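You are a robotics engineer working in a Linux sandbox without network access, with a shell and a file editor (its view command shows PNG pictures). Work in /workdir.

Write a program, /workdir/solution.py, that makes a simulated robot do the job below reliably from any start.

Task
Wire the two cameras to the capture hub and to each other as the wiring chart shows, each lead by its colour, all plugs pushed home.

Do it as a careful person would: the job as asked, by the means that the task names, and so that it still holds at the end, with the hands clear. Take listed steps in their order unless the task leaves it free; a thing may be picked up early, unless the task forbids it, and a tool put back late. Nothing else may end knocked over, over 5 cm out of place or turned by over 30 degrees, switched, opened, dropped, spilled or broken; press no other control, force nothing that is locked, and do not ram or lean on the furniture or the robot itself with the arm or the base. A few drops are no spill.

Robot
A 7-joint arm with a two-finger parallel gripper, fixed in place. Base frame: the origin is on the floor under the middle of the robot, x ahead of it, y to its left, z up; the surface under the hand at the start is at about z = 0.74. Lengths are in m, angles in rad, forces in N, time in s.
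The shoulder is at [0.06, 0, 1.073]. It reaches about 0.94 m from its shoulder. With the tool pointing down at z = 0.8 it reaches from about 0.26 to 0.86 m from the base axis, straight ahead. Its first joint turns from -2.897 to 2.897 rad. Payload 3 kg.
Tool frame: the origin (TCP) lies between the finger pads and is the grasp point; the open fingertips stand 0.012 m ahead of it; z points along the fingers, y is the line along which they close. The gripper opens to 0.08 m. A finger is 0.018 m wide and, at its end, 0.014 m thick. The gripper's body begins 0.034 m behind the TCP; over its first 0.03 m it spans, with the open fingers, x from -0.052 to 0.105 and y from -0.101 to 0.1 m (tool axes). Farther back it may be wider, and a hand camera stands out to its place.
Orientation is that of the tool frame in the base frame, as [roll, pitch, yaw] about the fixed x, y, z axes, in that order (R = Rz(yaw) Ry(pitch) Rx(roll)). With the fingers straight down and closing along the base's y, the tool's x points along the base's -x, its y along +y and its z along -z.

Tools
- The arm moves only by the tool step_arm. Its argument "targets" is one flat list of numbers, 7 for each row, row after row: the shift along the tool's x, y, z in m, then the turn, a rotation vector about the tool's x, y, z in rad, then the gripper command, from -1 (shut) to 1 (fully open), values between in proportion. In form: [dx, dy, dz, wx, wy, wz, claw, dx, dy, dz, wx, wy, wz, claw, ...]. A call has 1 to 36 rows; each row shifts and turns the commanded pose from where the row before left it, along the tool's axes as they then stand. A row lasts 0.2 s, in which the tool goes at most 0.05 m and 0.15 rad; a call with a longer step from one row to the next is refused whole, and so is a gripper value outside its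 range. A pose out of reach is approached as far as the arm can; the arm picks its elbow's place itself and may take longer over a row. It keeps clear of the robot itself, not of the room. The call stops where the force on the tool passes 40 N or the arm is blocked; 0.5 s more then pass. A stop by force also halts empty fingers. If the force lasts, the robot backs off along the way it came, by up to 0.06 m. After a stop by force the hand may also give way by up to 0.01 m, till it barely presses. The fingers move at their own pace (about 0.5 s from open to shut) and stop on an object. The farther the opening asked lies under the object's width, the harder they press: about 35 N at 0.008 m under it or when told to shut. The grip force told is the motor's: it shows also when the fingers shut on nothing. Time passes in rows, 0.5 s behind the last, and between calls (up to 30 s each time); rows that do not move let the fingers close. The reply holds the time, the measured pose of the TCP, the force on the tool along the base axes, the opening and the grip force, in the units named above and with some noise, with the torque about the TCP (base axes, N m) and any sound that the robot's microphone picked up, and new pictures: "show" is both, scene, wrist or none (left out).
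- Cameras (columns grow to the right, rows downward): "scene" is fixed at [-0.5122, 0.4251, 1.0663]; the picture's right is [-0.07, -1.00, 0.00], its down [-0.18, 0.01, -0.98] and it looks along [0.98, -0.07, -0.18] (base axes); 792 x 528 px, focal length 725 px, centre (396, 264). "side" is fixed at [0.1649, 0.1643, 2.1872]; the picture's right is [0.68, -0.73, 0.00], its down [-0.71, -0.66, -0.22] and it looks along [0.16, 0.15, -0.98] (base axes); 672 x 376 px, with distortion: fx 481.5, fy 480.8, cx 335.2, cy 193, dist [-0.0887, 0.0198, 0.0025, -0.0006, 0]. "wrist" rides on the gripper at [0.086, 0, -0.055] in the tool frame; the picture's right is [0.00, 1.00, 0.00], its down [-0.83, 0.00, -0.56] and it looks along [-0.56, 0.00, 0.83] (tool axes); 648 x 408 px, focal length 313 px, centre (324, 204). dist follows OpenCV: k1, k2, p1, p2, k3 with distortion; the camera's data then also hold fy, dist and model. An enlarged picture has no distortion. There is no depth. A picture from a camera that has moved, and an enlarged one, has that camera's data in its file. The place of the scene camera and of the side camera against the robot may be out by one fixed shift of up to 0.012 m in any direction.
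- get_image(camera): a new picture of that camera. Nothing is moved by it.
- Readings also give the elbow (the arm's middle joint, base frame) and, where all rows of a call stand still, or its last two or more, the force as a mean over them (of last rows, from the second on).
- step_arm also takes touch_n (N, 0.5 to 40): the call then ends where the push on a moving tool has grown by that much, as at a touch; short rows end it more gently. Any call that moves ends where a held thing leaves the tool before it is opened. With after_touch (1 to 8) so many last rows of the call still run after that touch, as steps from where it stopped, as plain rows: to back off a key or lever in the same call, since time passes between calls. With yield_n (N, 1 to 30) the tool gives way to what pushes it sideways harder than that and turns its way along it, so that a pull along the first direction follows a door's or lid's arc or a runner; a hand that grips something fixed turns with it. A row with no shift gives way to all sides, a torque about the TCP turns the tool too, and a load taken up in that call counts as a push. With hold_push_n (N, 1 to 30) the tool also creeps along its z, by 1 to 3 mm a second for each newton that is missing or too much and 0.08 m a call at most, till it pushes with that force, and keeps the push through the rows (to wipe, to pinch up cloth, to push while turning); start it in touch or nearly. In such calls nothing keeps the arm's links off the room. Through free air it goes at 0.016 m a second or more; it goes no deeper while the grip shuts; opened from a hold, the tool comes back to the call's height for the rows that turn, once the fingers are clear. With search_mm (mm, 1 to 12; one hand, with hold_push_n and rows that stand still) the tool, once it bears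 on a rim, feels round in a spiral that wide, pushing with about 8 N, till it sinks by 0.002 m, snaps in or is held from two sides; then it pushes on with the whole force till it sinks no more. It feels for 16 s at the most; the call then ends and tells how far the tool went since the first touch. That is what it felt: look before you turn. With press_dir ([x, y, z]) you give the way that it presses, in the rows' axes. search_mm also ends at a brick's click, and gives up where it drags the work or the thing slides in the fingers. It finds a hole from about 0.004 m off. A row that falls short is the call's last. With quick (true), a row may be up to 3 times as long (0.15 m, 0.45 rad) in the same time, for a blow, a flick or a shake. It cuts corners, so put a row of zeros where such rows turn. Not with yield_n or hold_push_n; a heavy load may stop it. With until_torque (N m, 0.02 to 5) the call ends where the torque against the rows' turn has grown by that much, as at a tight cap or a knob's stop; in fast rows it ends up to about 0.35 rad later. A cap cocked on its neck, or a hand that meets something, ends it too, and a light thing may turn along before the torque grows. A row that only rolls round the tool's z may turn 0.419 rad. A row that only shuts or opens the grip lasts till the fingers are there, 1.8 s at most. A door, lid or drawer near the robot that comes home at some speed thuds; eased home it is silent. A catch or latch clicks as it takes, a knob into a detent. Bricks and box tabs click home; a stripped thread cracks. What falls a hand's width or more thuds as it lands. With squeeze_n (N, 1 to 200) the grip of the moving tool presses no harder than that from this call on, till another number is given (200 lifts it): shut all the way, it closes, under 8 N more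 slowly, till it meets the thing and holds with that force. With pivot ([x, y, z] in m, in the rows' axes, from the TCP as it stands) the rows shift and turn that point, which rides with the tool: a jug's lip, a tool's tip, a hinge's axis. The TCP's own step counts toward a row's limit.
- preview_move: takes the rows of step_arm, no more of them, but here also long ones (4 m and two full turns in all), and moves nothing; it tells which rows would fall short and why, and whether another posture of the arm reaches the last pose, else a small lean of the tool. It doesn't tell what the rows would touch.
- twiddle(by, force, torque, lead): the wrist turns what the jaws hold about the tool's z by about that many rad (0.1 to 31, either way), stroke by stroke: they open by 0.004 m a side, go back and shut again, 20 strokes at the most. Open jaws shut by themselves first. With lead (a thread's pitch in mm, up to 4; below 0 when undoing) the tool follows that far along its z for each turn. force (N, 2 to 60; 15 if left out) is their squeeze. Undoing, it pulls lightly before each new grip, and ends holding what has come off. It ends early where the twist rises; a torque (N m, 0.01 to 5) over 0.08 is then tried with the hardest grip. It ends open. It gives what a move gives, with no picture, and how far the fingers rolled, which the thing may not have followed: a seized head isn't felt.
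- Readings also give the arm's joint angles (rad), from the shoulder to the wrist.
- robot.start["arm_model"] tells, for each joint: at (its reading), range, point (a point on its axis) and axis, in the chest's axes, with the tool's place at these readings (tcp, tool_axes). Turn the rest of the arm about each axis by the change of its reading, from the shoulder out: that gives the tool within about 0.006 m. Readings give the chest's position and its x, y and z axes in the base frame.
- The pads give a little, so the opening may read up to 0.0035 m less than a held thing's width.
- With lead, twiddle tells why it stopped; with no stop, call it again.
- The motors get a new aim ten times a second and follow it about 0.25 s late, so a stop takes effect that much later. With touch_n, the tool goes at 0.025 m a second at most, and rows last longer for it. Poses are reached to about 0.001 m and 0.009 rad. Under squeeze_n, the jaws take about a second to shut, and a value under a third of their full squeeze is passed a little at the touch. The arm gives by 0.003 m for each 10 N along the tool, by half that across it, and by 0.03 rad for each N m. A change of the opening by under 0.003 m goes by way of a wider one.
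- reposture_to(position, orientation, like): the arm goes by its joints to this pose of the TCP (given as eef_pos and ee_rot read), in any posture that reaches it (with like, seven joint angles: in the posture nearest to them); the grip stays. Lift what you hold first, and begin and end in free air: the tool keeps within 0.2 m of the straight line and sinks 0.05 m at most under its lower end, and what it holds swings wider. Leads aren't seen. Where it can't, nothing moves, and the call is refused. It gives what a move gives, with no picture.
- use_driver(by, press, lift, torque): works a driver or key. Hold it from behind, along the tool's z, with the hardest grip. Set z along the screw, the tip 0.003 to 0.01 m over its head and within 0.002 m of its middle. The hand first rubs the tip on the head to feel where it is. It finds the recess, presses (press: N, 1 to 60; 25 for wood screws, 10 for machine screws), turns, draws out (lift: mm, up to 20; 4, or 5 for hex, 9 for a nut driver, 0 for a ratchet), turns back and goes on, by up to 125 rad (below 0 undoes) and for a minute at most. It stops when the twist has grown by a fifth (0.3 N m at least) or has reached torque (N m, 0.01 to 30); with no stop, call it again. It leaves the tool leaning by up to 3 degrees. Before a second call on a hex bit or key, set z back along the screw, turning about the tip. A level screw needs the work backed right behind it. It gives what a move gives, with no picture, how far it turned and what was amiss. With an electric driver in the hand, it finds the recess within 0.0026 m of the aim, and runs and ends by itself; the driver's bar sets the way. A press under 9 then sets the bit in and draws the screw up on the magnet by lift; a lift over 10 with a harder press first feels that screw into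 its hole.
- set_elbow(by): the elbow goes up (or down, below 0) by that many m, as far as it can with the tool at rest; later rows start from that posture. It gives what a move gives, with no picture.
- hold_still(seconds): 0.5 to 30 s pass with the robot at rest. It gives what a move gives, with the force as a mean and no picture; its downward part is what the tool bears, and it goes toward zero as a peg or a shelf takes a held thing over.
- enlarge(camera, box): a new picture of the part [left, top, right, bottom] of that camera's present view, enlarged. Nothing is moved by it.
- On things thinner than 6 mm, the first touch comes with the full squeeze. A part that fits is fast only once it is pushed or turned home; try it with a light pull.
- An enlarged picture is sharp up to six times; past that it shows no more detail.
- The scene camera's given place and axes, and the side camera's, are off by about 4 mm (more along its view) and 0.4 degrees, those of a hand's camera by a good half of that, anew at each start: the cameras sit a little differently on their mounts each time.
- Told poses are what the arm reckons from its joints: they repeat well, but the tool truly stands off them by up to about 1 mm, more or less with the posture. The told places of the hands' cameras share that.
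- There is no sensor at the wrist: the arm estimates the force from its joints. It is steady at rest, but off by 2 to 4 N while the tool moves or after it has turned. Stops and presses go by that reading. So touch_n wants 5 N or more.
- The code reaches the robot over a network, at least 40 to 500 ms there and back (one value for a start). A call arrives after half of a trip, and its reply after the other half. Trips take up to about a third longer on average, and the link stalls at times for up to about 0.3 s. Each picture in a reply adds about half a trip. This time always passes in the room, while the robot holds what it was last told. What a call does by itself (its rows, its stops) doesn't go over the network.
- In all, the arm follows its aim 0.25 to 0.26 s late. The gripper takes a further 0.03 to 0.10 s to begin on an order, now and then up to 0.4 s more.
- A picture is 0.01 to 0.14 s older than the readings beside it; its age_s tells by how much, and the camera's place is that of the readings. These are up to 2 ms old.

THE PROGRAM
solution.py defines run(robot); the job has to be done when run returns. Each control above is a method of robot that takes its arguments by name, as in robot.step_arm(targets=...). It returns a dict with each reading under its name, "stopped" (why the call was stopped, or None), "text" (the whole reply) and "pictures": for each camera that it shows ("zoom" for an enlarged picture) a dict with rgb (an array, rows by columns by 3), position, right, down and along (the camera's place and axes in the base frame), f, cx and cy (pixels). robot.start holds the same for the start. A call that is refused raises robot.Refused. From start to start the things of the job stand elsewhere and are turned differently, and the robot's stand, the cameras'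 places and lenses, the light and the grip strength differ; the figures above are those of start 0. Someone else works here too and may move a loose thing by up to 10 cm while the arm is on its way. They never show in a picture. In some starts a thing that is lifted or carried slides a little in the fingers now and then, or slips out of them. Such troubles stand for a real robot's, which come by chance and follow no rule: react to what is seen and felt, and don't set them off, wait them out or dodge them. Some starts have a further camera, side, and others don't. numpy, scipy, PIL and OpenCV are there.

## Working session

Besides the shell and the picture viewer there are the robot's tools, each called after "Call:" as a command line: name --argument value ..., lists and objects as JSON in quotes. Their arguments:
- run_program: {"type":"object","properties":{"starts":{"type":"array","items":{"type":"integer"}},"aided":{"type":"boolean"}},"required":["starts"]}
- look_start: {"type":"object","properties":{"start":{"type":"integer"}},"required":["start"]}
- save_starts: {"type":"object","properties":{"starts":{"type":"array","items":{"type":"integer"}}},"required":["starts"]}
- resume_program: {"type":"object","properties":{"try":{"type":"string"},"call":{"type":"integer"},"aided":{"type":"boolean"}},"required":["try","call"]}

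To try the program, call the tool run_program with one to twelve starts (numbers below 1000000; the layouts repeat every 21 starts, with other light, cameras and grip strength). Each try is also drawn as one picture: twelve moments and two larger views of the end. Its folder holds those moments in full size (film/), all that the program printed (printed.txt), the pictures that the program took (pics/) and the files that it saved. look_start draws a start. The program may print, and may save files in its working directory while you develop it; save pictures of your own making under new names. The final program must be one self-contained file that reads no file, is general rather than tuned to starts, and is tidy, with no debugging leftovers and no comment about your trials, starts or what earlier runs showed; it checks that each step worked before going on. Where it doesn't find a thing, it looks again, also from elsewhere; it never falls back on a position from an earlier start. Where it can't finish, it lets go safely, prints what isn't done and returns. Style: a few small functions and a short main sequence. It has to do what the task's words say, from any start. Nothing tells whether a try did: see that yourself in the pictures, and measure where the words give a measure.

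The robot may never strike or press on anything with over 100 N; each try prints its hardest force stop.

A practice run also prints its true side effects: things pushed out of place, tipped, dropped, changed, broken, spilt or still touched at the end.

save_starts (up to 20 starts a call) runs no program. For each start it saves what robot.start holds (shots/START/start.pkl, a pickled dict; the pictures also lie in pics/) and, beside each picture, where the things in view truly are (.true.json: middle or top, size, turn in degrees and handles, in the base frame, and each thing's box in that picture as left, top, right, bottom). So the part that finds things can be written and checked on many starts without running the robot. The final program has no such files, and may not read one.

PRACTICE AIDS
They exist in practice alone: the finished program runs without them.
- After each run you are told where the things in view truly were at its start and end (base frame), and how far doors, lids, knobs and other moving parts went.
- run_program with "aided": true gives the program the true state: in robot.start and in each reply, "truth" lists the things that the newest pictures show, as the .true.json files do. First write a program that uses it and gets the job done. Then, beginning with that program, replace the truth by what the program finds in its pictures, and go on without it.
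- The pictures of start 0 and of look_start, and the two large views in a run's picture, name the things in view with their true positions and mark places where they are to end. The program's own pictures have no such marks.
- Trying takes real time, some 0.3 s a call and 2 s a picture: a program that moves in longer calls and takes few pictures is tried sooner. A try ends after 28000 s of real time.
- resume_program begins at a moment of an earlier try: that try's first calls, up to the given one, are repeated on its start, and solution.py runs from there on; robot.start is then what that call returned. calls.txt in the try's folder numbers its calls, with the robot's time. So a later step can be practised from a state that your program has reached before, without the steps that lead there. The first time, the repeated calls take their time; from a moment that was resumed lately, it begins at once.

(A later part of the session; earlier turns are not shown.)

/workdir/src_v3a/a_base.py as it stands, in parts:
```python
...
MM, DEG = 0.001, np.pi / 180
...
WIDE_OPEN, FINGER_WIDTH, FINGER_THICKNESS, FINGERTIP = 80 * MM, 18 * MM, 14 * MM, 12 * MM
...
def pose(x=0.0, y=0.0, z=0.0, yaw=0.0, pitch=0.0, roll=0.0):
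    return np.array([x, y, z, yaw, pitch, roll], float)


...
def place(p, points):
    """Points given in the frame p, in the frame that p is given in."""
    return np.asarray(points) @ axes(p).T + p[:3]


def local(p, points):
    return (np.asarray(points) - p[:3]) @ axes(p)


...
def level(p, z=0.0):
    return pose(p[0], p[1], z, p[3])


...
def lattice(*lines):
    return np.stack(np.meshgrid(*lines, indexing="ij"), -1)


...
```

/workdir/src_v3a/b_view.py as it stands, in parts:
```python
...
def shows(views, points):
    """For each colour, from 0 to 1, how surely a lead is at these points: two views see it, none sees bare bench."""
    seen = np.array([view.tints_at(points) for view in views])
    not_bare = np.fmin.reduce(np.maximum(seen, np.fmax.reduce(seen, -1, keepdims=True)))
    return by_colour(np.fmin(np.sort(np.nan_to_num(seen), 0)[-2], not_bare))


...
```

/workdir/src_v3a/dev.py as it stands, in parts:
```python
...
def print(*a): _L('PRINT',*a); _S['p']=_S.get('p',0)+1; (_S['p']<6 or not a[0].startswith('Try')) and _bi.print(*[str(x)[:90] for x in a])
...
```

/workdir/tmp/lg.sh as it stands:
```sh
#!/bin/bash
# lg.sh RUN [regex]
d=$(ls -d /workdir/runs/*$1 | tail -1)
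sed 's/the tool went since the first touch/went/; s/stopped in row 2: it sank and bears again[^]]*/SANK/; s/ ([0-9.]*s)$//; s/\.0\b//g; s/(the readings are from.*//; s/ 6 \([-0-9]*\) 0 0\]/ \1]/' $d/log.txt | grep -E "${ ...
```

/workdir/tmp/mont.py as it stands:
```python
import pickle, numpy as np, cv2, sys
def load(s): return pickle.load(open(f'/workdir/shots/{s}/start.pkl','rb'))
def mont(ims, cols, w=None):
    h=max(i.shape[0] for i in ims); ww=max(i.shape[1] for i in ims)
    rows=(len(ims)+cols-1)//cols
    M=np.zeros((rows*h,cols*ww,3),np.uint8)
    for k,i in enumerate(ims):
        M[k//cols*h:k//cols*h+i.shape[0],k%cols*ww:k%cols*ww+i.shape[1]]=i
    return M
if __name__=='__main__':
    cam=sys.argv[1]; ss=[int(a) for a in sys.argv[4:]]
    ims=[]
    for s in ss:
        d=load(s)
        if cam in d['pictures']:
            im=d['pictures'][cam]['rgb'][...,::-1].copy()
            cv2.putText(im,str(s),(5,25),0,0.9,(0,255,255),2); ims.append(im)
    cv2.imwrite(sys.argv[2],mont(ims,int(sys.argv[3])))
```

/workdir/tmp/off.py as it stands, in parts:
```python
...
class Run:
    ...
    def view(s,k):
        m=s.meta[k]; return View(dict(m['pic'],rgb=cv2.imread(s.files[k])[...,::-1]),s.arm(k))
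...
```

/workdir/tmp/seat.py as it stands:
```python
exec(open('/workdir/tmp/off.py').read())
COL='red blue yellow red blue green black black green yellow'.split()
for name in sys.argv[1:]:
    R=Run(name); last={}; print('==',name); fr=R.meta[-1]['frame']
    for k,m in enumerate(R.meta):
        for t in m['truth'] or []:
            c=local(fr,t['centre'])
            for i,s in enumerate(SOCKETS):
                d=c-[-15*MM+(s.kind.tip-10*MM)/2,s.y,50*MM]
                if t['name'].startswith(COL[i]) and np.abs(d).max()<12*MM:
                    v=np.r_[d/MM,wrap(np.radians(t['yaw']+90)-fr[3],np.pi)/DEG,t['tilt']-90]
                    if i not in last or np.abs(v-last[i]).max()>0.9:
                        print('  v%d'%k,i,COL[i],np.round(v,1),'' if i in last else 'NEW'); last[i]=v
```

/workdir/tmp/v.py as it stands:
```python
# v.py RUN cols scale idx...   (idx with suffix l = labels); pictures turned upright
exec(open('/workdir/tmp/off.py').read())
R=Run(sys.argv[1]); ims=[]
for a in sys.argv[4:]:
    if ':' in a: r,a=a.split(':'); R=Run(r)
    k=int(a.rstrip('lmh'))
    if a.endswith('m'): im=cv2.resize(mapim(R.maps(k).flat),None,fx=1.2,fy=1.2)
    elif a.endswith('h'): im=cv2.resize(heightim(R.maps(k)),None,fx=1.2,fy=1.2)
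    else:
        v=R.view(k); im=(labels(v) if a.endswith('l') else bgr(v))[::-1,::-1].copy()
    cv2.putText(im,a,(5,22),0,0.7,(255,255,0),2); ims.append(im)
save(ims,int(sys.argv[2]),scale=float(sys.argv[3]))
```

Call:
run_program --starts '[42,55,62,43,44,46,48,49]' --aided true

```text
start 42: the program ran to its end; ended at 728 s after 434 calls; force stops 0; side effects: none; picture: runs/019_start42/film.png
truly, at the start (base frame, m): red lead middle [0.238, 0.6, 0.743]; red plug middle [0.223, 0.702, 0.746], turned -18.0 degrees; red plug middle [0.311, 0.674, 0.746], turned -18.0 degrees; blue lead middle [0.212, 0.508, 0.744]; blue plug middle [0.238, 0.613, 0.746], turned -44.0 degrees; blue plug middle [0.319, 0.538, 0.746], turned -46.0 degrees; yellow lead middle [0.309, 0.4, 0.743]; yellow plug middle [0.306, 0.579, 0.746], turned -50.0 degrees; yellow plug middle [0.486, 0.37, 0.746], turned -49.0 degrees; green lead middle [0.456, 0.157, 0.743]; green plug middle [0.512, 0.251, 0.746], turned -61.0 degrees; green plug middle [0.565, 0.155, 0.746], turned -61.0 degrees; black lead middle [0.74, 0.068, 0.743]; black plug middle [0.707, 0.166, 0.746], turned -8.0 degrees; black plug middle [0.798, 0.153, 0.746], turned -8.0 degrees
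truly, at the end (base frame, m): red lead middle [0.307, 0.475, 0.777]; red plug middle [0.316, 0.589, 0.791], turned -45.0 degrees; red plug middle [0.42, 0.485, 0.79], turned -45.0 degrees; blue lead middle [0.333, 0.446, 0.771]; blue plug middle [0.34, 0.564, 0.79], turned -43.0 degrees; blue plug middle [0.451, 0.453, 0.79], turned -45.0 degrees; yellow lead middle [0.429, 0.352, 0.759]; yellow plug middle [0.364, 0.543, 0.79], turned -44.0 degrees; yellow plug middle [0.619, 0.289, 0.79], turned -44.0 degrees; green lead middle [0.475, 0.304, 0.771]; green plug middle [0.482, 0.422, 0.79], turned -45.0 degrees; green plug middle [0.594, 0.31, 0.79], turned -45.0 degrees; black lead middle [0.477, 0.3, 0.773]; black plug middle [0.513, 0.392, 0.79], turned -45.0 degrees; black plug middle [0.57, 0.334, 0.789], turned -45.0 degrees; wiring chart middle [0.598, 0.685, 0.873], turned -43.0 degrees
All ten plugs are home.
{'shift': 5, 'push_True': 10}

start 55: the program ran to its end; ended at 639 s after 434 calls; force stops 0; side effects: none; picture: runs/019_start55/film.png
truly, at the start (base frame, m): red lead middle [0.264, 0.658, 0.743]; red plug middle [0.235, 0.757, 0.746], turned -10.0 degrees; red plug middle [0.326, 0.74, 0.746], turned -10.0 degrees; blue lead middle [0.272, 0.407, 0.743]; blue plug middle [0.298, 0.514, 0.746], turned -44.0 degrees; blue plug middle [0.378, 0.438, 0.746], turned -44.0 degrees; yellow lead middle [0.397, 0.393, 0.743]; yellow plug middle [0.4, 0.573, 0.746], turned -51.0 degrees; yellow plug middle [0.573, 0.358, 0.746], turned -51.0 degrees; green lead middle [0.567, 0.193, 0.743]; green plug middle [0.585, 0.301, 0.746], turned -40.0 degrees; green plug middle [0.669, 0.231, 0.746], turned -39.0 degrees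; black lead middle [0.714, 0.073, 0.743]; black plug middle [0.732, 0.174, 0.746], turned -37.0 degrees; black plug middle [0.806, 0.119, 0.746], turned -37.0 degrees
truly, at the end (base frame, m): red lead middle [0.342, 0.51, 0.778]; red plug middle [0.351, 0.624, 0.791], turned -45.0 degrees; red plug middle [0.455, 0.52, 0.79], turned -45.0 degrees; blue lead middle [0.366, 0.482, 0.773]; blue plug middle [0.375, 0.6, 0.79], turned -44.0 degrees; blue plug middle [0.486, 0.489, 0.79], turned -45.0 degrees; yellow lead middle [0.465, 0.387, 0.759]; yellow plug middle [0.4, 0.579, 0.79], turned -44.0 degrees; yellow plug middle [0.654, 0.324, 0.79], turned -45.0 degrees; green lead middle [0.51, 0.339, 0.773]; green plug middle [0.517, 0.458, 0.79], turned -45.0 degrees; green plug middle [0.629, 0.346, 0.79], turned -45.0 degrees; black lead middle [0.512, 0.335, 0.776]; black plug middle [0.548, 0.427, 0.79], turned -45.0 degrees; black plug middle [0.606, 0.37, 0.79], turned -45.0 degrees; wiring chart middle [0.718, 0.634, 0.873], turned -52.0 degrees
All ten plugs are home.
{'shift': 5, 'push_True': 10}

start 62: the program ran to its end; ended at 713 s after 491 calls; force stops 0; side effects: none; picture: runs/019_start62/film.png
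truly, at the start (base frame, m): red lead middle [0.076, 0.522, 0.743]; red plug middle [0.103, 0.622, 0.746], turned -41.0 degrees; red plug middle [0.172, 0.561, 0.746], turned -41.0 degrees; blue lead middle [0.221, 0.413, 0.745]; blue plug middle [0.252, 0.518, 0.746], turned -47.0 degrees; blue plug middle [0.329, 0.438, 0.746], turned -47.0 degrees; yellow lead middle [0.242, 0.475, 0.743]; yellow plug middle [0.251, 0.654, 0.746], turned -53.0 degrees; yellow plug middle [0.416, 0.434, 0.746], turned -53.0 degrees; green lead middle [0.502, 0.256, 0.743]; green plug middle [0.549, 0.355, 0.746], turned -56.0 degrees; green plug middle [0.611, 0.264, 0.746], turned -56.0 degrees; black lead middle [0.646, 0.083, 0.743]; black plug middle [0.68, 0.18, 0.746], turned -46.0 degrees; black plug middle [0.744, 0.114, 0.746], turned -46.0 degrees
truly, at the end (base frame, m): red lead middle [0.272, 0.511, 0.774]; red plug middle [0.281, 0.624, 0.79], turned -45.0 degrees; red plug middle [0.384, 0.52, 0.79], turned -45.0 degrees; blue lead middle [0.297, 0.482, 0.769]; blue plug middle [0.304, 0.6, 0.79], turned -42.0 degrees; blue plug middle [0.415, 0.489, 0.79], turned -45.0 degrees; yellow lead middle [0.401, 0.388, 0.756]; yellow plug middle [0.329, 0.579, 0.79], turned -44.0 degrees; yellow plug middle [0.583, 0.324, 0.79], turned -44.0 degrees; green lead middle [0.44, 0.339, 0.774]; green plug middle [0.446, 0.458, 0.79], turned -45.0 degrees; green plug middle [0.559, 0.345, 0.79], turned -43.0 degrees; black lead middle [0.442, 0.334, 0.777]; black plug middle [0.478, 0.427, 0.79], turned -45.0 degrees; black plug middle [0.535, 0.369, 0.791], turned -45.0 degrees; wiring chart middle [0.565, 0.724, 0.873], turned -43.0 degrees
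Trying again: the hand was stopped (stopped in row 6: the held thing left the tool; the co
All ten plugs are home.
{'shift': 7, 'push_True': 10}

start 43: the program ran to its end; ended at 664 s after 405 calls; force stops 0; side effects: none; picture: runs/019_start43/film.png
truly, at the start (base frame, m): red lead middle [0.049, 0.715, 0.743]; red plug middle [0.102, 0.803, 0.746], turned -57.0 degrees; red plug middle [0.152, 0.725, 0.746], turned -57.0 degrees; blue lead middle [0.152, 0.601, 0.743]; blue plug middle [0.201, 0.7, 0.746], turned -57.0 degrees; blue plug middle [0.262, 0.608, 0.746], turned -57.0 degrees; yellow lead middle [0.462, 0.381, 0.743]; yellow plug middle [0.411, 0.553, 0.746], turned -34.0 degrees; yellow plug middle [0.641, 0.401, 0.746], turned -33.0 degrees; green lead middle [0.595, 0.303, 0.744]; green plug middle [0.576, 0.411, 0.746], turned -19.0 degrees; green plug middle [0.679, 0.373, 0.746], turned -19.0 degrees; black lead middle [0.614, 0.206, 0.744]; black plug middle [0.676, 0.298, 0.746], turned -57.0 degrees; black plug middle [0.713, 0.2, 0.746], turned -63.0 degrees
truly, at the end (base frame, m): red lead middle [0.308, 0.616, 0.775]; red plug middle [0.316, 0.73, 0.79], turned -45.0 degrees; red plug middle [0.42, 0.626, 0.79], turned -45.0 degrees; blue lead middle [0.333, 0.587, 0.772]; blue plug middle [0.339, 0.706, 0.79], turned -44.0 degrees; blue plug middle [0.451, 0.595, 0.79], turned -45.0 degrees; yellow lead middle [0.429, 0.494, 0.759]; yellow plug middle [0.364, 0.685, 0.79], turned -44.0 degrees; yellow plug middle [0.619, 0.43, 0.79], turned -44.0 degrees; green lead middle [0.477, 0.444, 0.773]; green plug middle [0.482, 0.564, 0.79], turned -45.0 degrees; green plug middle [0.594, 0.452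, 0.79], turned -44.0 degrees; black lead middle [0.477, 0.44, 0.776]; black plug middle [0.513, 0.533, 0.79], turned -45.0 degrees; black plug middle [0.57, 0.476, 0.79], turned -45.0 degrees; wiring chart middle [0.715, 0.7, 0.873], turned -40.0 degrees
All ten plugs are home.
{'shift': 4, 'push_True': 10}

start 44: the program ran to its end; ended at 709 s after 376 calls; force stops 0; side effects: none; picture: runs/019_start44/film.png
truly, at the start (base frame, m): red lead middle [-0.023, 0.637, 0.741]; red plug middle [0.021, 0.73, 0.746], turned -51.0 degrees; red plug middle [0.078, 0.658, 0.746], turned -51.0 degrees; blue lead middle [0.229, 0.593, 0.743]; blue plug middle [0.252, 0.701, 0.746], turned -42.0 degrees; blue plug middle [0.334, 0.627, 0.746], turned -42.0 degrees; yellow lead middle [0.323, 0.409, 0.743]; yellow plug middle [0.273, 0.582, 0.746], turned -34.0 degrees; yellow plug middle [0.501, 0.427, 0.746], turned -34.0 degrees; green lead middle [0.387, 0.272, 0.743]; green plug middle [0.401, 0.38, 0.746], turned -37.0 degrees; green plug middle [0.488, 0.313, 0.746], turned -37.0 degrees; black lead middle [0.68, 0.25, 0.743]; black plug middle [0.663, 0.351, 0.746], turned -17.0 degrees; black plug middle [0.751, 0.325, 0.746], turned -17.0 degrees
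truly, at the end (base frame, m): red lead middle [0.272, 0.581, 0.775]; red plug middle [0.281, 0.695, 0.79], turned -45.0 degrees; red plug middle [0.385, 0.591, 0.79], turned -45.0 degrees; blue lead middle [0.296, 0.553, 0.772]; blue plug middle [0.304, 0.671, 0.79], turned -44.0 degrees; blue plug middle [0.415, 0.56, 0.79], turned -45.0 degrees; yellow lead middle [0.395, 0.458, 0.759]; yellow plug middle [0.329, 0.649, 0.79], turned -44.0 degrees; yellow plug middle [0.583, 0.395, 0.79], turned -45.0 degrees; green lead middle [0.439, 0.41, 0.772]; green plug middle [0.446, 0.529, 0.79], turned -45.0 degrees; green plug middle [0.559, 0.416, 0.79], turned -44.0 degrees; black lead middle [0.442, 0.405, 0.774]; black plug middle [0.478, 0.498, 0.79], turned -45.0 degrees; black plug middle [0.535, 0.44, 0.79], turned -45.0 degrees; wiring chart middle [0.635, 0.693, 0.873], turned -47.0 degrees
All ten plugs are home.
{'shift': 3, 'push_True': 10}

start 46: the program ran to its end; ended at 704 s after 414 calls; force stops 0; side effects: none; picture: runs/019_start46/film.png
truly, at the start (base frame, m): red lead middle [0.054, 0.588, 0.742]; red plug middle [0.076, 0.689, 0.746], turned -39.0 degrees; red plug middle [0.148, 0.631, 0.746], turned -39.0 degrees; blue lead middle [0.163, 0.643, 0.743]; blue plug middle [0.21, 0.743, 0.746], turned -55.0 degrees; blue plug middle [0.273, 0.653, 0.746], turned -55.0 degrees; yellow lead middle [0.282, 0.386, 0.742]; yellow plug middle [0.251, 0.564, 0.746], turned -40.0 degrees; yellow plug middle [0.462, 0.385, 0.746], turned -40.0 degrees; green lead middle [0.468, 0.251, 0.743]; green plug middle [0.507, 0.354, 0.746], turned -51.0 degrees; green plug middle [0.577, 0.268, 0.746], turned -51.0 degrees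; black lead middle [0.655, 0.293, 0.743]; black plug middle [0.728, 0.365, 0.746], turned -72.0 degrees; black plug middle [0.757, 0.278, 0.746], turned -72.0 degrees
truly, at the end (base frame, m): red lead middle [0.272, 0.58, 0.778]; red plug middle [0.28, 0.695, 0.79], turned -45.0 degrees; red plug middle [0.384, 0.591, 0.791], turned -45.0 degrees; blue lead middle [0.3, 0.554, 0.765]; blue plug middle [0.304, 0.671, 0.79], turned -44.0 degrees; blue plug middle [0.415, 0.56, 0.79], turned -46.0 degrees; yellow lead middle [0.413, 0.456, 0.768]; yellow plug middle [0.329, 0.649, 0.79], turned -44.0 degrees; yellow plug middle [0.583, 0.395, 0.789], turned -45.0 degrees; green lead middle [0.439, 0.41, 0.774]; green plug middle [0.446, 0.529, 0.79], turned -45.0 degrees; green plug middle [0.558, 0.416, 0.79], turned -45.0 degrees; black lead middle [0.441, 0.405, 0.778]; black plug middle [0.478, 0.497, 0.791], turned -45.0 degrees; black plug middle [0.535, 0.44, 0.791], turned -45.0 degrees; wiring chart middle [0.661, 0.685, 0.873], turned -53.0 degrees
Trying again: something keeps the fingers off the green plug.
Trying again: something keeps the fingers off the green plug.
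All ten plugs are home.
{'shift': 3, 'push_True': 10}

start 48: the program ran to its end; ended at 654 s after 434 calls; force stops 0; side effects: none; picture: runs/019_start48/film.png
truly, at the start (base frame, m): red lead middle [0.284, 0.601, 0.743]; red plug middle [0.296, 0.704, 0.746], turned -33.0 degrees; red plug middle [0.373, 0.654, 0.746], turned -33.0 degrees; blue lead middle [0.24, 0.389, 0.742]; blue plug middle [0.279, 0.492, 0.746], turned -51.0 degrees; blue plug middle [0.348, 0.407, 0.747], turned -51.0 degrees; yellow lead middle [0.374, 0.313, 0.743]; yellow plug middle [0.389, 0.493, 0.746], turned -55.0 degrees; yellow plug middle [0.547, 0.267, 0.746], turned -55.0 degrees; green lead middle [0.543, 0.225, 0.743]; green plug middle [0.606, 0.315, 0.746], turned -65.0 degrees; green plug middle [0.652, 0.215, 0.746], turned -65.0 degrees; black lead middle [0.705, 0.181, 0.743]; black plug middle [0.782, 0.256, 0.746], turned -78.0 degrees; black plug middle [0.802, 0.166, 0.746], turned -78.0 degrees
truly, at the end (base frame, m): red lead middle [0.378, 0.475, 0.774]; red plug middle [0.387, 0.589, 0.79], turned -45.0 degrees; red plug middle [0.491, 0.485, 0.79], turned -45.0 degrees; blue lead middle [0.405, 0.445, 0.77]; blue plug middle [0.41, 0.565, 0.79], turned -44.0 degrees; blue plug middle [0.521, 0.454, 0.79], turned -45.0 degrees; yellow lead middle [0.499, 0.354, 0.758]; yellow plug middle [0.435, 0.543, 0.79], turned -44.0 degrees; yellow plug middle [0.69, 0.289, 0.79], turned -44.0 degrees; green lead middle [0.547, 0.303, 0.771]; green plug middle [0.553, 0.423, 0.79], turned -45.0 degrees; green plug middle [0.665, 0.31, 0.79], turned -44.0 degrees; black lead middle [0.555, 0.293, 0.774]; black plug middle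 [0.584, 0.392, 0.79], turned -45.0 degrees; black plug middle [0.641, 0.334, 0.79], turned -45.0 degrees; wiring chart middle [0.676, 0.688, 0.873], turned -46.0 degrees
All ten plugs are home.
{'shift': 5, 'push_True': 10}

start 49: the program ran to its end; ended at 516 s after 347 calls; force stops 0; side effects: none; picture: runs/019_start49/film.png
truly, at the start (base frame, m): red lead middle [0.123, 0.704, 0.743]; red plug middle [0.109, 0.806, 0.746], turned -18.0 degrees; red plug middle [0.196, 0.777, 0.746], turned -18.0 degrees; blue lead middle [0.132, 0.399, 0.738]; blue plug middle [0.123, 0.509, 0.746], turned -26.0 degrees; blue plug middle [0.222, 0.461, 0.746], turned -26.0 degrees; yellow lead middle [0.307, 0.395, 0.743]; yellow plug middle [0.279, 0.573, 0.746], turned -41.0 degrees; yellow plug middle [0.486, 0.391, 0.746], turned -41.0 degrees; green lead middle [0.496, 0.205, 0.743]; green plug middle [0.504, 0.314, 0.746], turned -34.0 degrees; green plug middle [0.595, 0.253, 0.746], turned -34.0 degrees; black lead middle [0.635, 0.235, 0.747]; black plug middle [0.699, 0.317, 0.746], turned -65.0 degrees; black plug middle [0.737, 0.233, 0.746], turned -65.0 degrees
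truly, at the end (base frame, m): red lead middle [0.237, 0.545, 0.776]; red plug middle [0.245, 0.66, 0.79], turned -45.0 degrees; red plug middle [0.349, 0.556, 0.79], turned -45.0 degrees; blue lead middle [0.262, 0.516, 0.773]; blue plug middle [0.269, 0.635, 0.79], turned -43.0 degrees; blue plug middle [0.38, 0.524, 0.79], turned -46.0 degrees; yellow lead middle [0.36, 0.423, 0.758]; yellow plug middle [0.294, 0.614, 0.79], turned -43.0 degrees; yellow plug middle [0.548, 0.36, 0.79], turned -44.0 degrees; green lead middle [0.405, 0.374, 0.773]; green plug middle [0.411, 0.493, 0.79], turned -45.0 degrees; green plug middle [0.523, 0.381, 0.79], turned -45.0 degrees; black lead middle [0.408, 0.368, 0.778]; black plug middle [0.442, 0.462, 0.79], turned -45.0 degrees; black plug middle [0.5, 0.405, 0.79], turned -45.0 degrees; wiring chart middle [0.574, 0.705, 0.873], turned -46.0 degrees
All ten plugs are home.
{'shift': 2, 'push_True': 10}
```

```bash
cd /workdir; for s in 62 46; do echo "== $s"; tmp/lg.sh 019_start$s '>>>|PRINT|COVER|pop|False|again|loose_seats|plan_shift|far_end|thud|TROUBLE|left the|lying_on .+[a-z]' | cut -c1-170; done; for s in 42 55 43 44 48 49; do echo "== $s"; tmp/lg.sh 019_start$s 'PRINT|COVER|pop|False|again|far_end|thud|TROUBLE' | cut -c1-170; done; python tmp/seat.py 019_start{42,55,62,43,44,46,48,49} | grep -v NEW
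```

```text
== 62
  25.9 c22 v11 next_job >>> blue [-112 50 6 0] -> 4 CLEAR
  39.7 c34 v17 plan_shift [-151.7 49 13.5 0 -0] open 16 behind 40 cost 1.2 crowd 0 n5 z30 -> [-220 -40 15 0]
  66.2 c51 v22 next_job >>> blue [-128 142 6 24] -> 1 CLEAR
  78.2 c63 v28 plan_shift [-164.5 125.9 13.5 15 -0] open 17 behind 40 cost 1.3 crowd 0 n5 z30 -> [-158 187.8 15 14.3]
 105.4 c80 v33 next_job >>> green [-12 -168 6 -12] -> 5 CLEAR
 118.5 c92 v39 plan_shift [-63.5 -158.4 13.5 0 -0] open 19 behind 50 cost 1.5 crowd 0 n5 z30 -> [-230 -120 15 0]
 144.4 c109 v44 next_job >>> green [-154 -216 6 12] -> 8 CLEAR
 157.7 c121 v50 plan_shift [-192.6 -223.4 13.5 0 -0] open 18 behind 40 cost 1.2 crowd 0 n4 z30 -> [-200 -260 15 0]
 181.6 c138 v55 next_job >>> yellow [-54 -18 6 -12] -> 9 
 220.7 c165 v64 next_job >>> red [-130 80 6 -36] -> 3 CLEAR
 233 c177 v70 plan_shift [-199.1 134.6 13.5 -45 -0] open 17 behind 90 cost 3.1 crowd 0.2 n5 z30 -> [-268.2 118.6 15 -40]
 242.9 c181 v70    step [-225.4 156.5 18.3 -45 -0 -0.1] w 0 F [-0.3 -2.3  0.4] ['stopped in row 6: the held thing left the tool; the commanded pose is now the measured on
 242.9 c181 v70 PRINT Trying again: the hand was stopped (stopped in row 6: the held thing left the tool; the commanded pose is now the measured one).
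 256.7 c193 v75 next_job >>> yellow [-58 198 6 36] -> 2 
 299.5 c220 v84 next_job >>> red [-108 84 6 -36] -> 3 CLEAR
 313.2 c232 v90 plan_shift [-138.2 106.9 13.5 -30 -0] open 19 behind 40 cost 1.5 crowd 0 n5 z30 -> [-209.5 86.7 15 -42.1]
 341.1 c249 v95 next_job >>> blue [-106 44 6 -36] -> 1 
 381.9 c276 v104 next_job >>> blue [-174 -24 6 -72] -> 4 
 425.4 c303 v113 next_job >>> green [-180 -120 6 0] -> 5 
 465.8 c330 v122 next_job >>> green [-156 -236 6 -72] -> 8 
 508.3 c357 v131 next_job >>> red [-124 68 6 -48] -> 3 
 521.8 c369 v137 plan_shift [-164.7 108.6 13.5 -30 -0] open 15 behind 60 cost 1.8 crowd 0 n5 z30 -> [-192.3 90.1 15 -42.1]
 548.2 c386 v142 next_job >>> red [-158 92 6 -24] -> 3 
 589.5 c413 v151 next_job >>> red [-152 266 6 72] -> 0 
 634 c440 v160 next_job >>> black [-50 -382 6 0] -> 6 
 672.2 c467 v169 next_job >>> black [-164 -264 6 -84] -> 7 
 710.8 c490 v176 loose_seats [0, 1, 2, 3, 4, 5, 6, 7, 8, 9] loose []
 713.2 c491 v176 PRINT All ten plugs are home.
== 46
  30.7 c22 v11 next_job >>> green [-94 -188 6 0] -> 5 CLEAR
  50.1 c34 v17 plan_shift [-135.4 -184.5 13.5 0 -0] open 17 behind 40 cost 1.2 crowd 0 n5 z30 -> [-140 -260 15 0]
  80.5 c51 v22 next_job >>> yellow [-108 -136 6 0] -> 9 
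 127.7 c78 v31 next_job >>> yellow [-130 136 6 36] -> 2 
 174 c105 v40 next_job >>> blue [-50 188 6 -12] -> 4 
 222.3 c132 v49 next_job >>> blue [-84 196 6 24] -> 1 
 273.4 c159 v58 next_job >>> green [-98 -260 6 0] -> 5 
 288.2 c167 v61 close_on TROUBLE something keeps the fingers off the green plug
 288.2 c167 v61 PRINT Trying again: something keeps the fingers off the green plug.
 301.3 c178 v66 next_job >>> green [-100 -260 6 0] -> 5 
 317.9 c186 v69 close_on TROUBLE something keeps the fingers off the green plug
 317.9 c186 v69 PRINT Trying again: something keeps the fingers off the green plug.
 331.4 c197 v74 next_job >>> green [-98 -260 6 0] -> 5 
 347.5 c209 v80 plan_shift [-140.5 -256.2 13.5 0 -0] open 16 behind 40 cost 1.2 crowd 0 n5 z30 -> [-180 -219.5 15 0]
 377.6 c226 v85 next_job >>> green [-140 -220 6 0] -> 5 
 424.1 c253 v94 next_job >>> green [-162 -182 6 -60] -> 8 
 471.6 c280 v103 next_job >>> red [-120 120 6 -24] -> 3 
 515.6 c307 v112 next_job >>> red [-188 206 6 84] -> 0 
 565 c334 v121 next_job >>> black [70 -338 6 -24] -> 6 
 580.3 c346 v127 plan_shift [-49.9 -287.1 13.5 15 -0] open 15 behind 130 cost 3.5 crowd 0 n5 z30 -> [-222.2 -235.5 15 -20]
 610.9 c363 v132 next_job >>> black [-120 -310 6 -36] -> 6 
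 657.8 c390 v141 next_job >>> black [-188 -210 6 -84] -> 7 
 701 c413 v148 loose_seats [0, 1, 2, 3, 4, 5, 6, 7, 8, 9] loose []
 703.7 c414 v148 PRINT All ten plugs are home.
== 42
 728.2 c434 v154 PRINT All ten plugs are home.
== 55
 638.6 c434 v154 PRINT All ten plugs are home.
== 43
 663.7 c405 v143 PRINT All ten plugs are home.
== 44
 708.8 c376 v132 PRINT All ten plugs are home.
== 48
 653.8 c434 v154 PRINT All ten plugs are home.
== 49
 515.5 c347 v121 PRINT All ten plugs are home.
== 019_start42
  v86 2 yellow [-1.  -0.1  0.   1.   0. ] 
  v104 9 yellow [-0.2  0.   0.   1.   0. ] 
  v115 1 blue [-0.6  0.2  0.   0.   0. ] 
  v123 4 blue [-0.6 -0.2  0.   0.   0. ] 
  v133 1 blue [-0.6 -1.2  0.   2.   0. ] 
  v142 5 green [-0.5 -0.1  0.   0.   0. ] 
  v142 8 green [0.2 0.3 0.  0.  0. ] 
== 019_start55
  v66 2 yellow [ 0.1 -1.2  0.   0.9  0. ] 
  v75 1 blue [-0.2 -0.3  0.  -0.1  0. ] 
  v93 9 yellow [-1.1 -1.2  0.   0.9  0. ] 
  v115 4 blue [-0.4 -0.7  0.  -0.1  0. ] 
  v115 9 yellow [-1.1 -1.2  0.  -0.1  0. ] 
  v132 3 red [-0.3 -0.8  0.  -0.1  0. ] 
  v133 1 blue [-0.2 -1.7  0.   0.9  0. ] 
  v150 6 black [-0.5 -0.4  1.  -0.1 -1. ] 
  v151 6 black [-0.5 -0.4  0.  -0.1 -1. ] 
== 019_start62
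  v90 2 yellow [-1.  -0.4  0.   0.1  0. ] 
  v99 2 yellow [-1.  -0.4  0.   2.1  0. ] 
  v108 1 blue [-0.7 -0.2  0.   1.1 -1. ] 
  v108 2 yellow [-1.  -0.4  0.   1.1  0. ] 
  v126 9 yellow [-1.2 -0.3  0.   1.1  0. ] 
  v137 1 blue [-1.4 -0.9  0.   1.1  0. ] 
  v155 1 blue [-1.4 -0.9  0.   3.1  0. ] 
  v172 6 black [-0.3 -0.3  0.   0.1  0. ] 
  v173 8 green [-0.9 -1.5  0.   2.1 -1. ] 
== 019_start43
  v75 2 yellow [-0.4  0.4  0.   1.   0. ] 
  v104 9 yellow [-0.2 -0.2  0.   1.   1. ] 
  v122 1 blue [-0.7 -0.1  0.   1.   0. ] 
  v140 8 green [ 0.1 -0.   0.   1.   0. ] 
== 019_start44
  v66 2 yellow [-0.7 -0.6  0.   1.1  0. ] 
  v111 1 blue [-0.3 -0.4  0.   1.1  0. ] 
  v129 8 green [ 0.2 -1.   0.   1.1  0. ] 
== 019_start46
  v53 4 blue [-1.  1.  0. -0.  0.] 
  v53 2 yellow [-1.3 -0.2  0.   2.   0. ] 
  v97 5 green [-1.   1.2  0.  -0.   0. ] 
  v98 9 yellow [-1.4  0.6  0.   1.   0. ] 
  v106 1 blue [-0.9 -0.   0.  -0.   0. ] 
  v106 2 yellow [-1.3 -0.2  0.   1.   0. ] 
  v107 4 blue [-1.  1.  0. -1.  0.] 
  v107 9 yellow [-1.4  0.6  0.  -0.   0. ] 
  v116 1 blue [-0.9 -0.   0.   1.   0. ] 
  v127 9 yellow [-1.4  0.6 -1.  -0.   1. ] 
  v145 8 green [-1.8  0.1  0.  -0.  -1. ] 
== 019_start48
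  v57 9 yellow [-1.  -0.6  0.  -1.1  0. ] 
  v75 2 yellow [-0.7 -1.4  0.   1.9  0. ] 
  v93 2 yellow [-0.7 -1.4  0.   0.9  0. ] 
  v93 9 yellow [-0.3 -1.3  0.   0.9  0. ] 
  v104 1 blue [-0.3 -1.2  0.  -0.1  1. ] 
  v122 1 blue [-0.3 -1.2  0.   0.9  1. ] 
  v151 8 green [-0.6 -1.8  0.   0.9  0. ] 
  v151 6 black [ 0.2 -0.6  0.  -0.1  0. ] 
== 019_start49
  v52 4 blue [-0.4 -1.3  1.  -0.1 -1. ] 
  v53 4 blue [-0.4 -1.3  0.  -0.1 -1. ] 
  v53 2 yellow [ 0.3 -1.8  0.   1.9  0. ] 
  v71 9 yellow [-0.6 -1.1  0.   0.9  0. ] 
  v91 1 blue [ 0.  -0.9  0.  -0.1  0. ] 
  v100 1 blue [ 0.  -2.3  0.   1.9  0. ] 
  v100 4 blue [-0.4 -1.3  0.  -1.1 -1. ] 
  v118 5 green [-0.5 -1.1  0.  -0.1  0. ] 
  v118 8 green [-0.9 -1.5  0.  -0.1  0. ] 
```

```bash
cd /workdir && tmp/lg.sh 019_start46 | sed -n '/273.4/,/ 331.4/p' | grep -v find_plugs | cut -c1-230; tmp/lg.sh 019_start62 | sed -n '/ 220.7/,/ 256.7/p' | cut -c1-150 | head -30; python tmp/v.py 019_start46 3 0.66 58 59 60 019_start62:63m 66 74m
```

```text
 273.4 c159 v58 next_job >>> green [-98 -260 6 0] -> 5 
 282.8 c165 v61 measure_plug [-100.1 -259.5 5.8 -2.4 1.2 0.6] q 0.89 ERR [0.8 -1.1 -0.2 -0.4] tilt 90
 282.8 c165 v61 freest [-103.1 -259.4 14.5 -2.4 -0] cost -0.8 crowd 0
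 288.2 c167 v61    step [-102 -258.9 24.1 -2.3 -0 -0.3] w 27.7 F [-0.6 -0.8  0.9] ['stopped in row 10: the force on the tool changed by as much as was asked; the commanded pose now lies on the r']
 288.2 c167 v61 close_on TROUBLE something keeps the fingers off the green plug
 288.2 c167 v61 PRINT Trying again: something keeps the fingers off the green plug.
 301.3 c178 v66 next_job >>> green [-100 -260 6 0] -> 5 
 312.8 c184 v69 measure_plug [-100.3 -259.4 5.9 -3.2 1.4 -2] q 0.86 ERR [0.6 -1 -0.1 -0.2] tilt 90
 312.8 c184 v69 freest [-103.3 -259.2 14.5 -3.2 -0] cost -0.7 crowd 0
 317.9 c186 v69    step [-102.1 -259.1 24.2 -3 -0.2 -0.5] w 28.3 F [-0.1  0.   2.3] ['stopped in row 9: the force on the tool changed by as much as was asked; the commanded pose now lies on the ro']
 317.9 c186 v69 close_on TROUBLE something keeps the fingers off the green plug
 317.9 c186 v69 PRINT Trying again: something keeps the fingers off the green plug.
 220.7 c165 v64 find_plugs red 2: [-142 334 6 48] [-130 80 6 -36]
 220.7 c165 v64 next_job >>> red [-130 80 6 -36] -> 3 CLEAR
 227.6 c171 v67 measure_plug [-129.8 77.3 6 -38.9 3.2 9.7] q 0.92 ERR [1.1 0.5 0 2] tilt 90
 227.6 c171 v67 freest none
 227.6 c171 v67 trace_cable 24 [-231.7 171.6 2 -72.6]
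 233 c177 v70 trace_cable 40 [-230 248.4 2 -123.5]
 233 c177 v70 lying_on []
 233 c177 v70 plan_shift [-199.1 134.6 13.5 -45 -0] open 17 behind 90 cost 3.1 crowd 0.2 n5 z30 -> [-268.2 118.6 15 -40]
 239.6 c179 v70    step [-199.6 134.5 16.1 -45 -0 -0.1] w 17.7 F [-0.7 -1.1  4.2] ['stopped in row 11: the force on the tool changed by as much as was
 241.2 c180 v70 close_on off [-0.7 -0.4 2.6] w 2.3
 242.9 c181 v70    step [-225.4 156.5 18.3 -45 -0 -0.1] w 0 F [-0.3 -2.3  0.4] ['stopped in row 6: the held thing left the tool; the commanded pose is
 242.9 c181 v70 PRINT Trying again: the hand was stopped (stopped in row 6: the held thing left the tool; the commanded pose is now the measured one).
 256.7 c193 v75 find_plugs red 2: [-142 334 6 48] [-140 86 6 -36]
```

View /workdir/tmp/a.png

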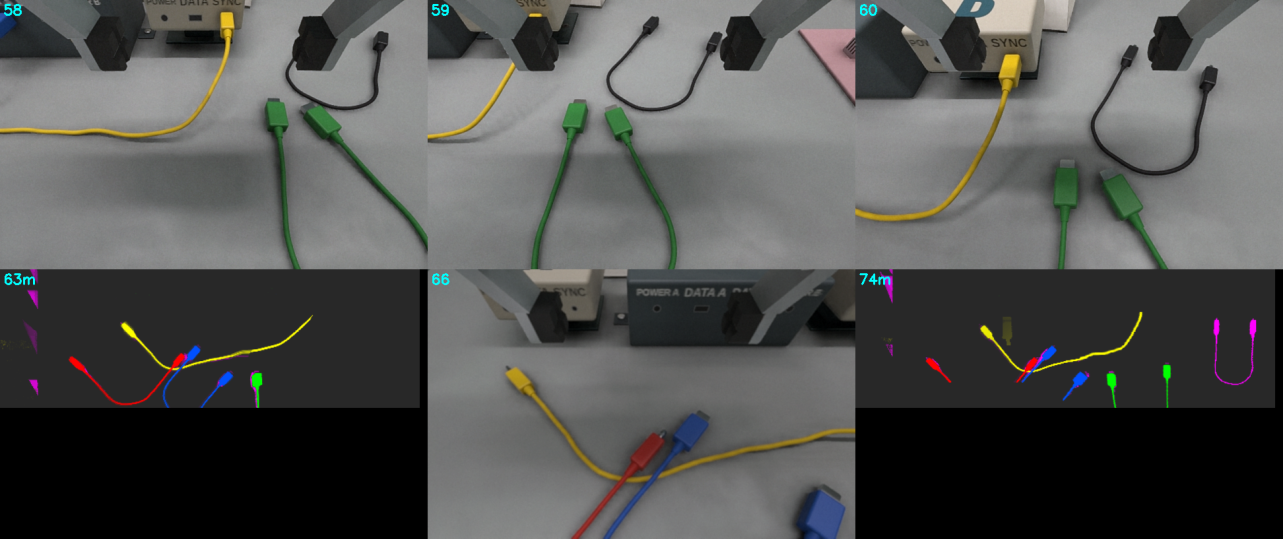

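```bash
cd /workdir && cat > tmp/t8.py <<'E'
exec(open('/workdir/tmp/off.py').read())
R=Run('019_start46'); views=[R.view(k) for k in (58,59,60)]
hand=pose(-103.1*MM,-259.4*MM,14.5*MM,-2.4*DEG); op=28*MM
half=op/2+15*MM
zone=lattice(np.arange(-13,14,2)*MM,np.arange(-half-6*MM,half+6*MM,2*MM),np.array([0.5,5,10])*MM)
th=shows(views,place(level(hand,hand[2]-FINGERTIP),zone))['green']
print(np.round(zone[0,:,0,1]/MM).astype(int))
for k in range(3):
    print('\n'.join(''.join('#' if v>0.6 else '+' if v>0.2 else '.' for v in row) for row in th[::-1,:,k])); print()
fr=R.meta[60]['frame']
for t in R.meta[60]['truth']:
    if 'green' in t['name']: print(np.round(local(hand,local(fr,t['centre']))/MM,1),t['yaw'])
E
python tmp/t8.py; tmp/lg.sh 019_start46 | sed -n '/273.4/,/ 282/p' | grep 'green 2'
```

```text
[-35 -33 -31 -29 -27 -25 -23 -21 -19 -17 -15 -13 -11  -9  -7  -5  -3  -1   1   3   5   7   9  11  13  15  17  19  21  23  25  27  29  31  33]
.............+########+............
##............########+............
###+.........+########+............
###+.........#########+............
###+.........+########+............
###..........+########+............
##+...........########+............
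##+..........+########+............
##...........+########+............
#............+########+............
+............+########+............
..............########+............
..............########.............
...............+####+..............

.............+#########............
+............+#########............
###..........+#########............
####.........+#########............
####.........+#########............
###..........##########............
###..........##########............
##+..........##########............
##...........#########+............
#............##########............
#............##########............
+............+########+............
..............########.............
..............+######+.............

..............########.............
..............########.............
+.............########.............
##+...........########.............
###...........########.............
###+..........########.............
###...........########.............
###...........########.............
##+...........########.............
##............########.............
#+............########.............
#.............########.............
..............########.............
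..............+#######.............

[ 1.6  1.1 -8.5] -47.0
[ -3.7 -41.6  -8.5] -20.0
 273.4 c159 v58 find_plugs green 2: [-98 -260 6 0] [-108 -302 6 24]
```

```bash
cd /workdir && cat > tmp/st.py <<'E'
# st.py RUNGLOB... : statistics from dev logs
import sys,glob,re,numpy as np
from collections import defaultdict
for g in sys.argv[1:]:
  for d in sorted(glob.glob('/workdir/runs/'+g)):
    L=open(d+'/log.txt').read().split('\n'); seat=defaultdict(list); out=[]
    for l in L:
        m=re.search(r' c(\d+) .*seat (\w+) y(-?\d+) \[(.*)\] q ([\d.]+)',l)
        if m: v=[float(x) for x in m[4].split()]; seat[(m[1],m[2],m[3])].append((float(m[5]),9*abs(np.radians(v[3]))-v[0]))
    b={k:max(v) for k,v in seat.items()}
    def low(pat,n=1):
        v=sorted((float(m[1]),) for m in (re.search(pat,l) for l in L) if m); return ' '.join('%.2f'%x[0] for x in v[:n])
    grip=sorted(max(float(m[1]),float(m[2])) for m in (re.search(r'measure_grip.* q ([\d.]+)/([\d.]+)',l) for l in L) if m)
    k=min(b,key=lambda k:b[k][0]) if b else None
    print(d.split('/')[-1],'rig',low(r'match_rig .*\] ([\d.]+)',3),'cal',low(r'calibrate_camera.* q ([\d.]+)'),'sock',low(r'locate_sockets.* q ([\d.]+)'),
      'charts',sum('chart_marks' in l for l in L),'plug',low(r'measure_plug.* q ([\d.]+)',2),'grip %.2f'%grip[0] if grip else '',
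      'seat %.2f %s loose %.1f..%.1f'%(b[k][0],k[1],min(v[1] for v in b.values()),max(v[1] for v in b.values())) if b else '')
E
python tmp/st.py '018*' '019*'
```

```text
018_start11 rig 0.89 cal 0.69 sock 0.95 charts 5 plug 0.87 0.88 grip 0.79 seat 0.79 black loose -0.4..0.5
018_start3 rig 0.89 cal 0.69 sock 0.90 charts 1 plug 0.69 0.82 grip 0.77 seat 0.79 black loose -0.9..0.4
018_start8 rig 0.90 cal 0.68 sock 0.96 charts 1 plug 0.80 0.83 grip 0.75 seat 0.80 black loose -1.1..-0.4
018_start9 rig 0.92 cal 0.71 sock 0.86 charts 3 plug 0.69 0.81 grip 0.79 seat 0.71 black loose -0.4..0.6
019_start42 rig 0.92 cal 0.67 sock 0.85 charts 1 plug 0.86 0.88 grip 0.81 seat 0.77 black loose -0.9..1.0
019_start43 rig 0.92 cal 0.69 sock 0.92 charts 1 plug 0.80 0.84 grip 0.76 seat 0.69 black loose -1.0..0.2
019_start44 rig 0.93 cal 0.68 sock 0.86 charts 1 plug 0.83 0.87 grip 0.76 seat 0.74 black loose -0.7..0.3
019_start46 rig 0.91 cal 0.68 sock 0.91 charts 1 plug 0.78 0.80 grip 0.76 seat 0.74 black loose -1.3..0.1
019_start48 rig 0.88 cal 0.68 sock 0.94 charts 1 plug 0.81 0.89 grip 0.76 seat 0.77 black loose -1.2..0.1
019_start49 rig 0.91 cal 0.68 sock 0.91 charts 1 plug 0.84 0.86 grip 0.66 seat 0.74 black loose -1.3..-0.5
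019_start55 rig 0.91 cal 0.69 sock 0.84 charts 1 plug 0.83 0.84 grip 0.77 seat 0.72 black loose -1.5..-0.3
019_start62 rig 0.94 cal 0.68 sock 0.87 charts 1 plug 0.80 0.83 grip 0.84 seat 0.64 black loose -2.1..0.4
```

```bash
cd /workdir && tmp/lg.sh 018_start11 chart; tmp/lg.sh 018_start9 chart; python tmp/v.py 018_start11 3 0.8 5 5l 9l 018_start9:5 5l 7l
```

```text
  19.2 c12 v6 chart_marks 
  21.4 c14 v7 chart_marks 
  23.9 c16 v8 chart_marks 
  25.9 c18 v9 chart_marks 
  28.2 c20 v10 chart_marks red blue yellow red blue green black black green yellow
  16.8 c12 v6 chart_marks 
  18.7 c14 v7 chart_marks 
  20.9 c16 v8 chart_marks red blue yellow red blue green black black green yellow
```

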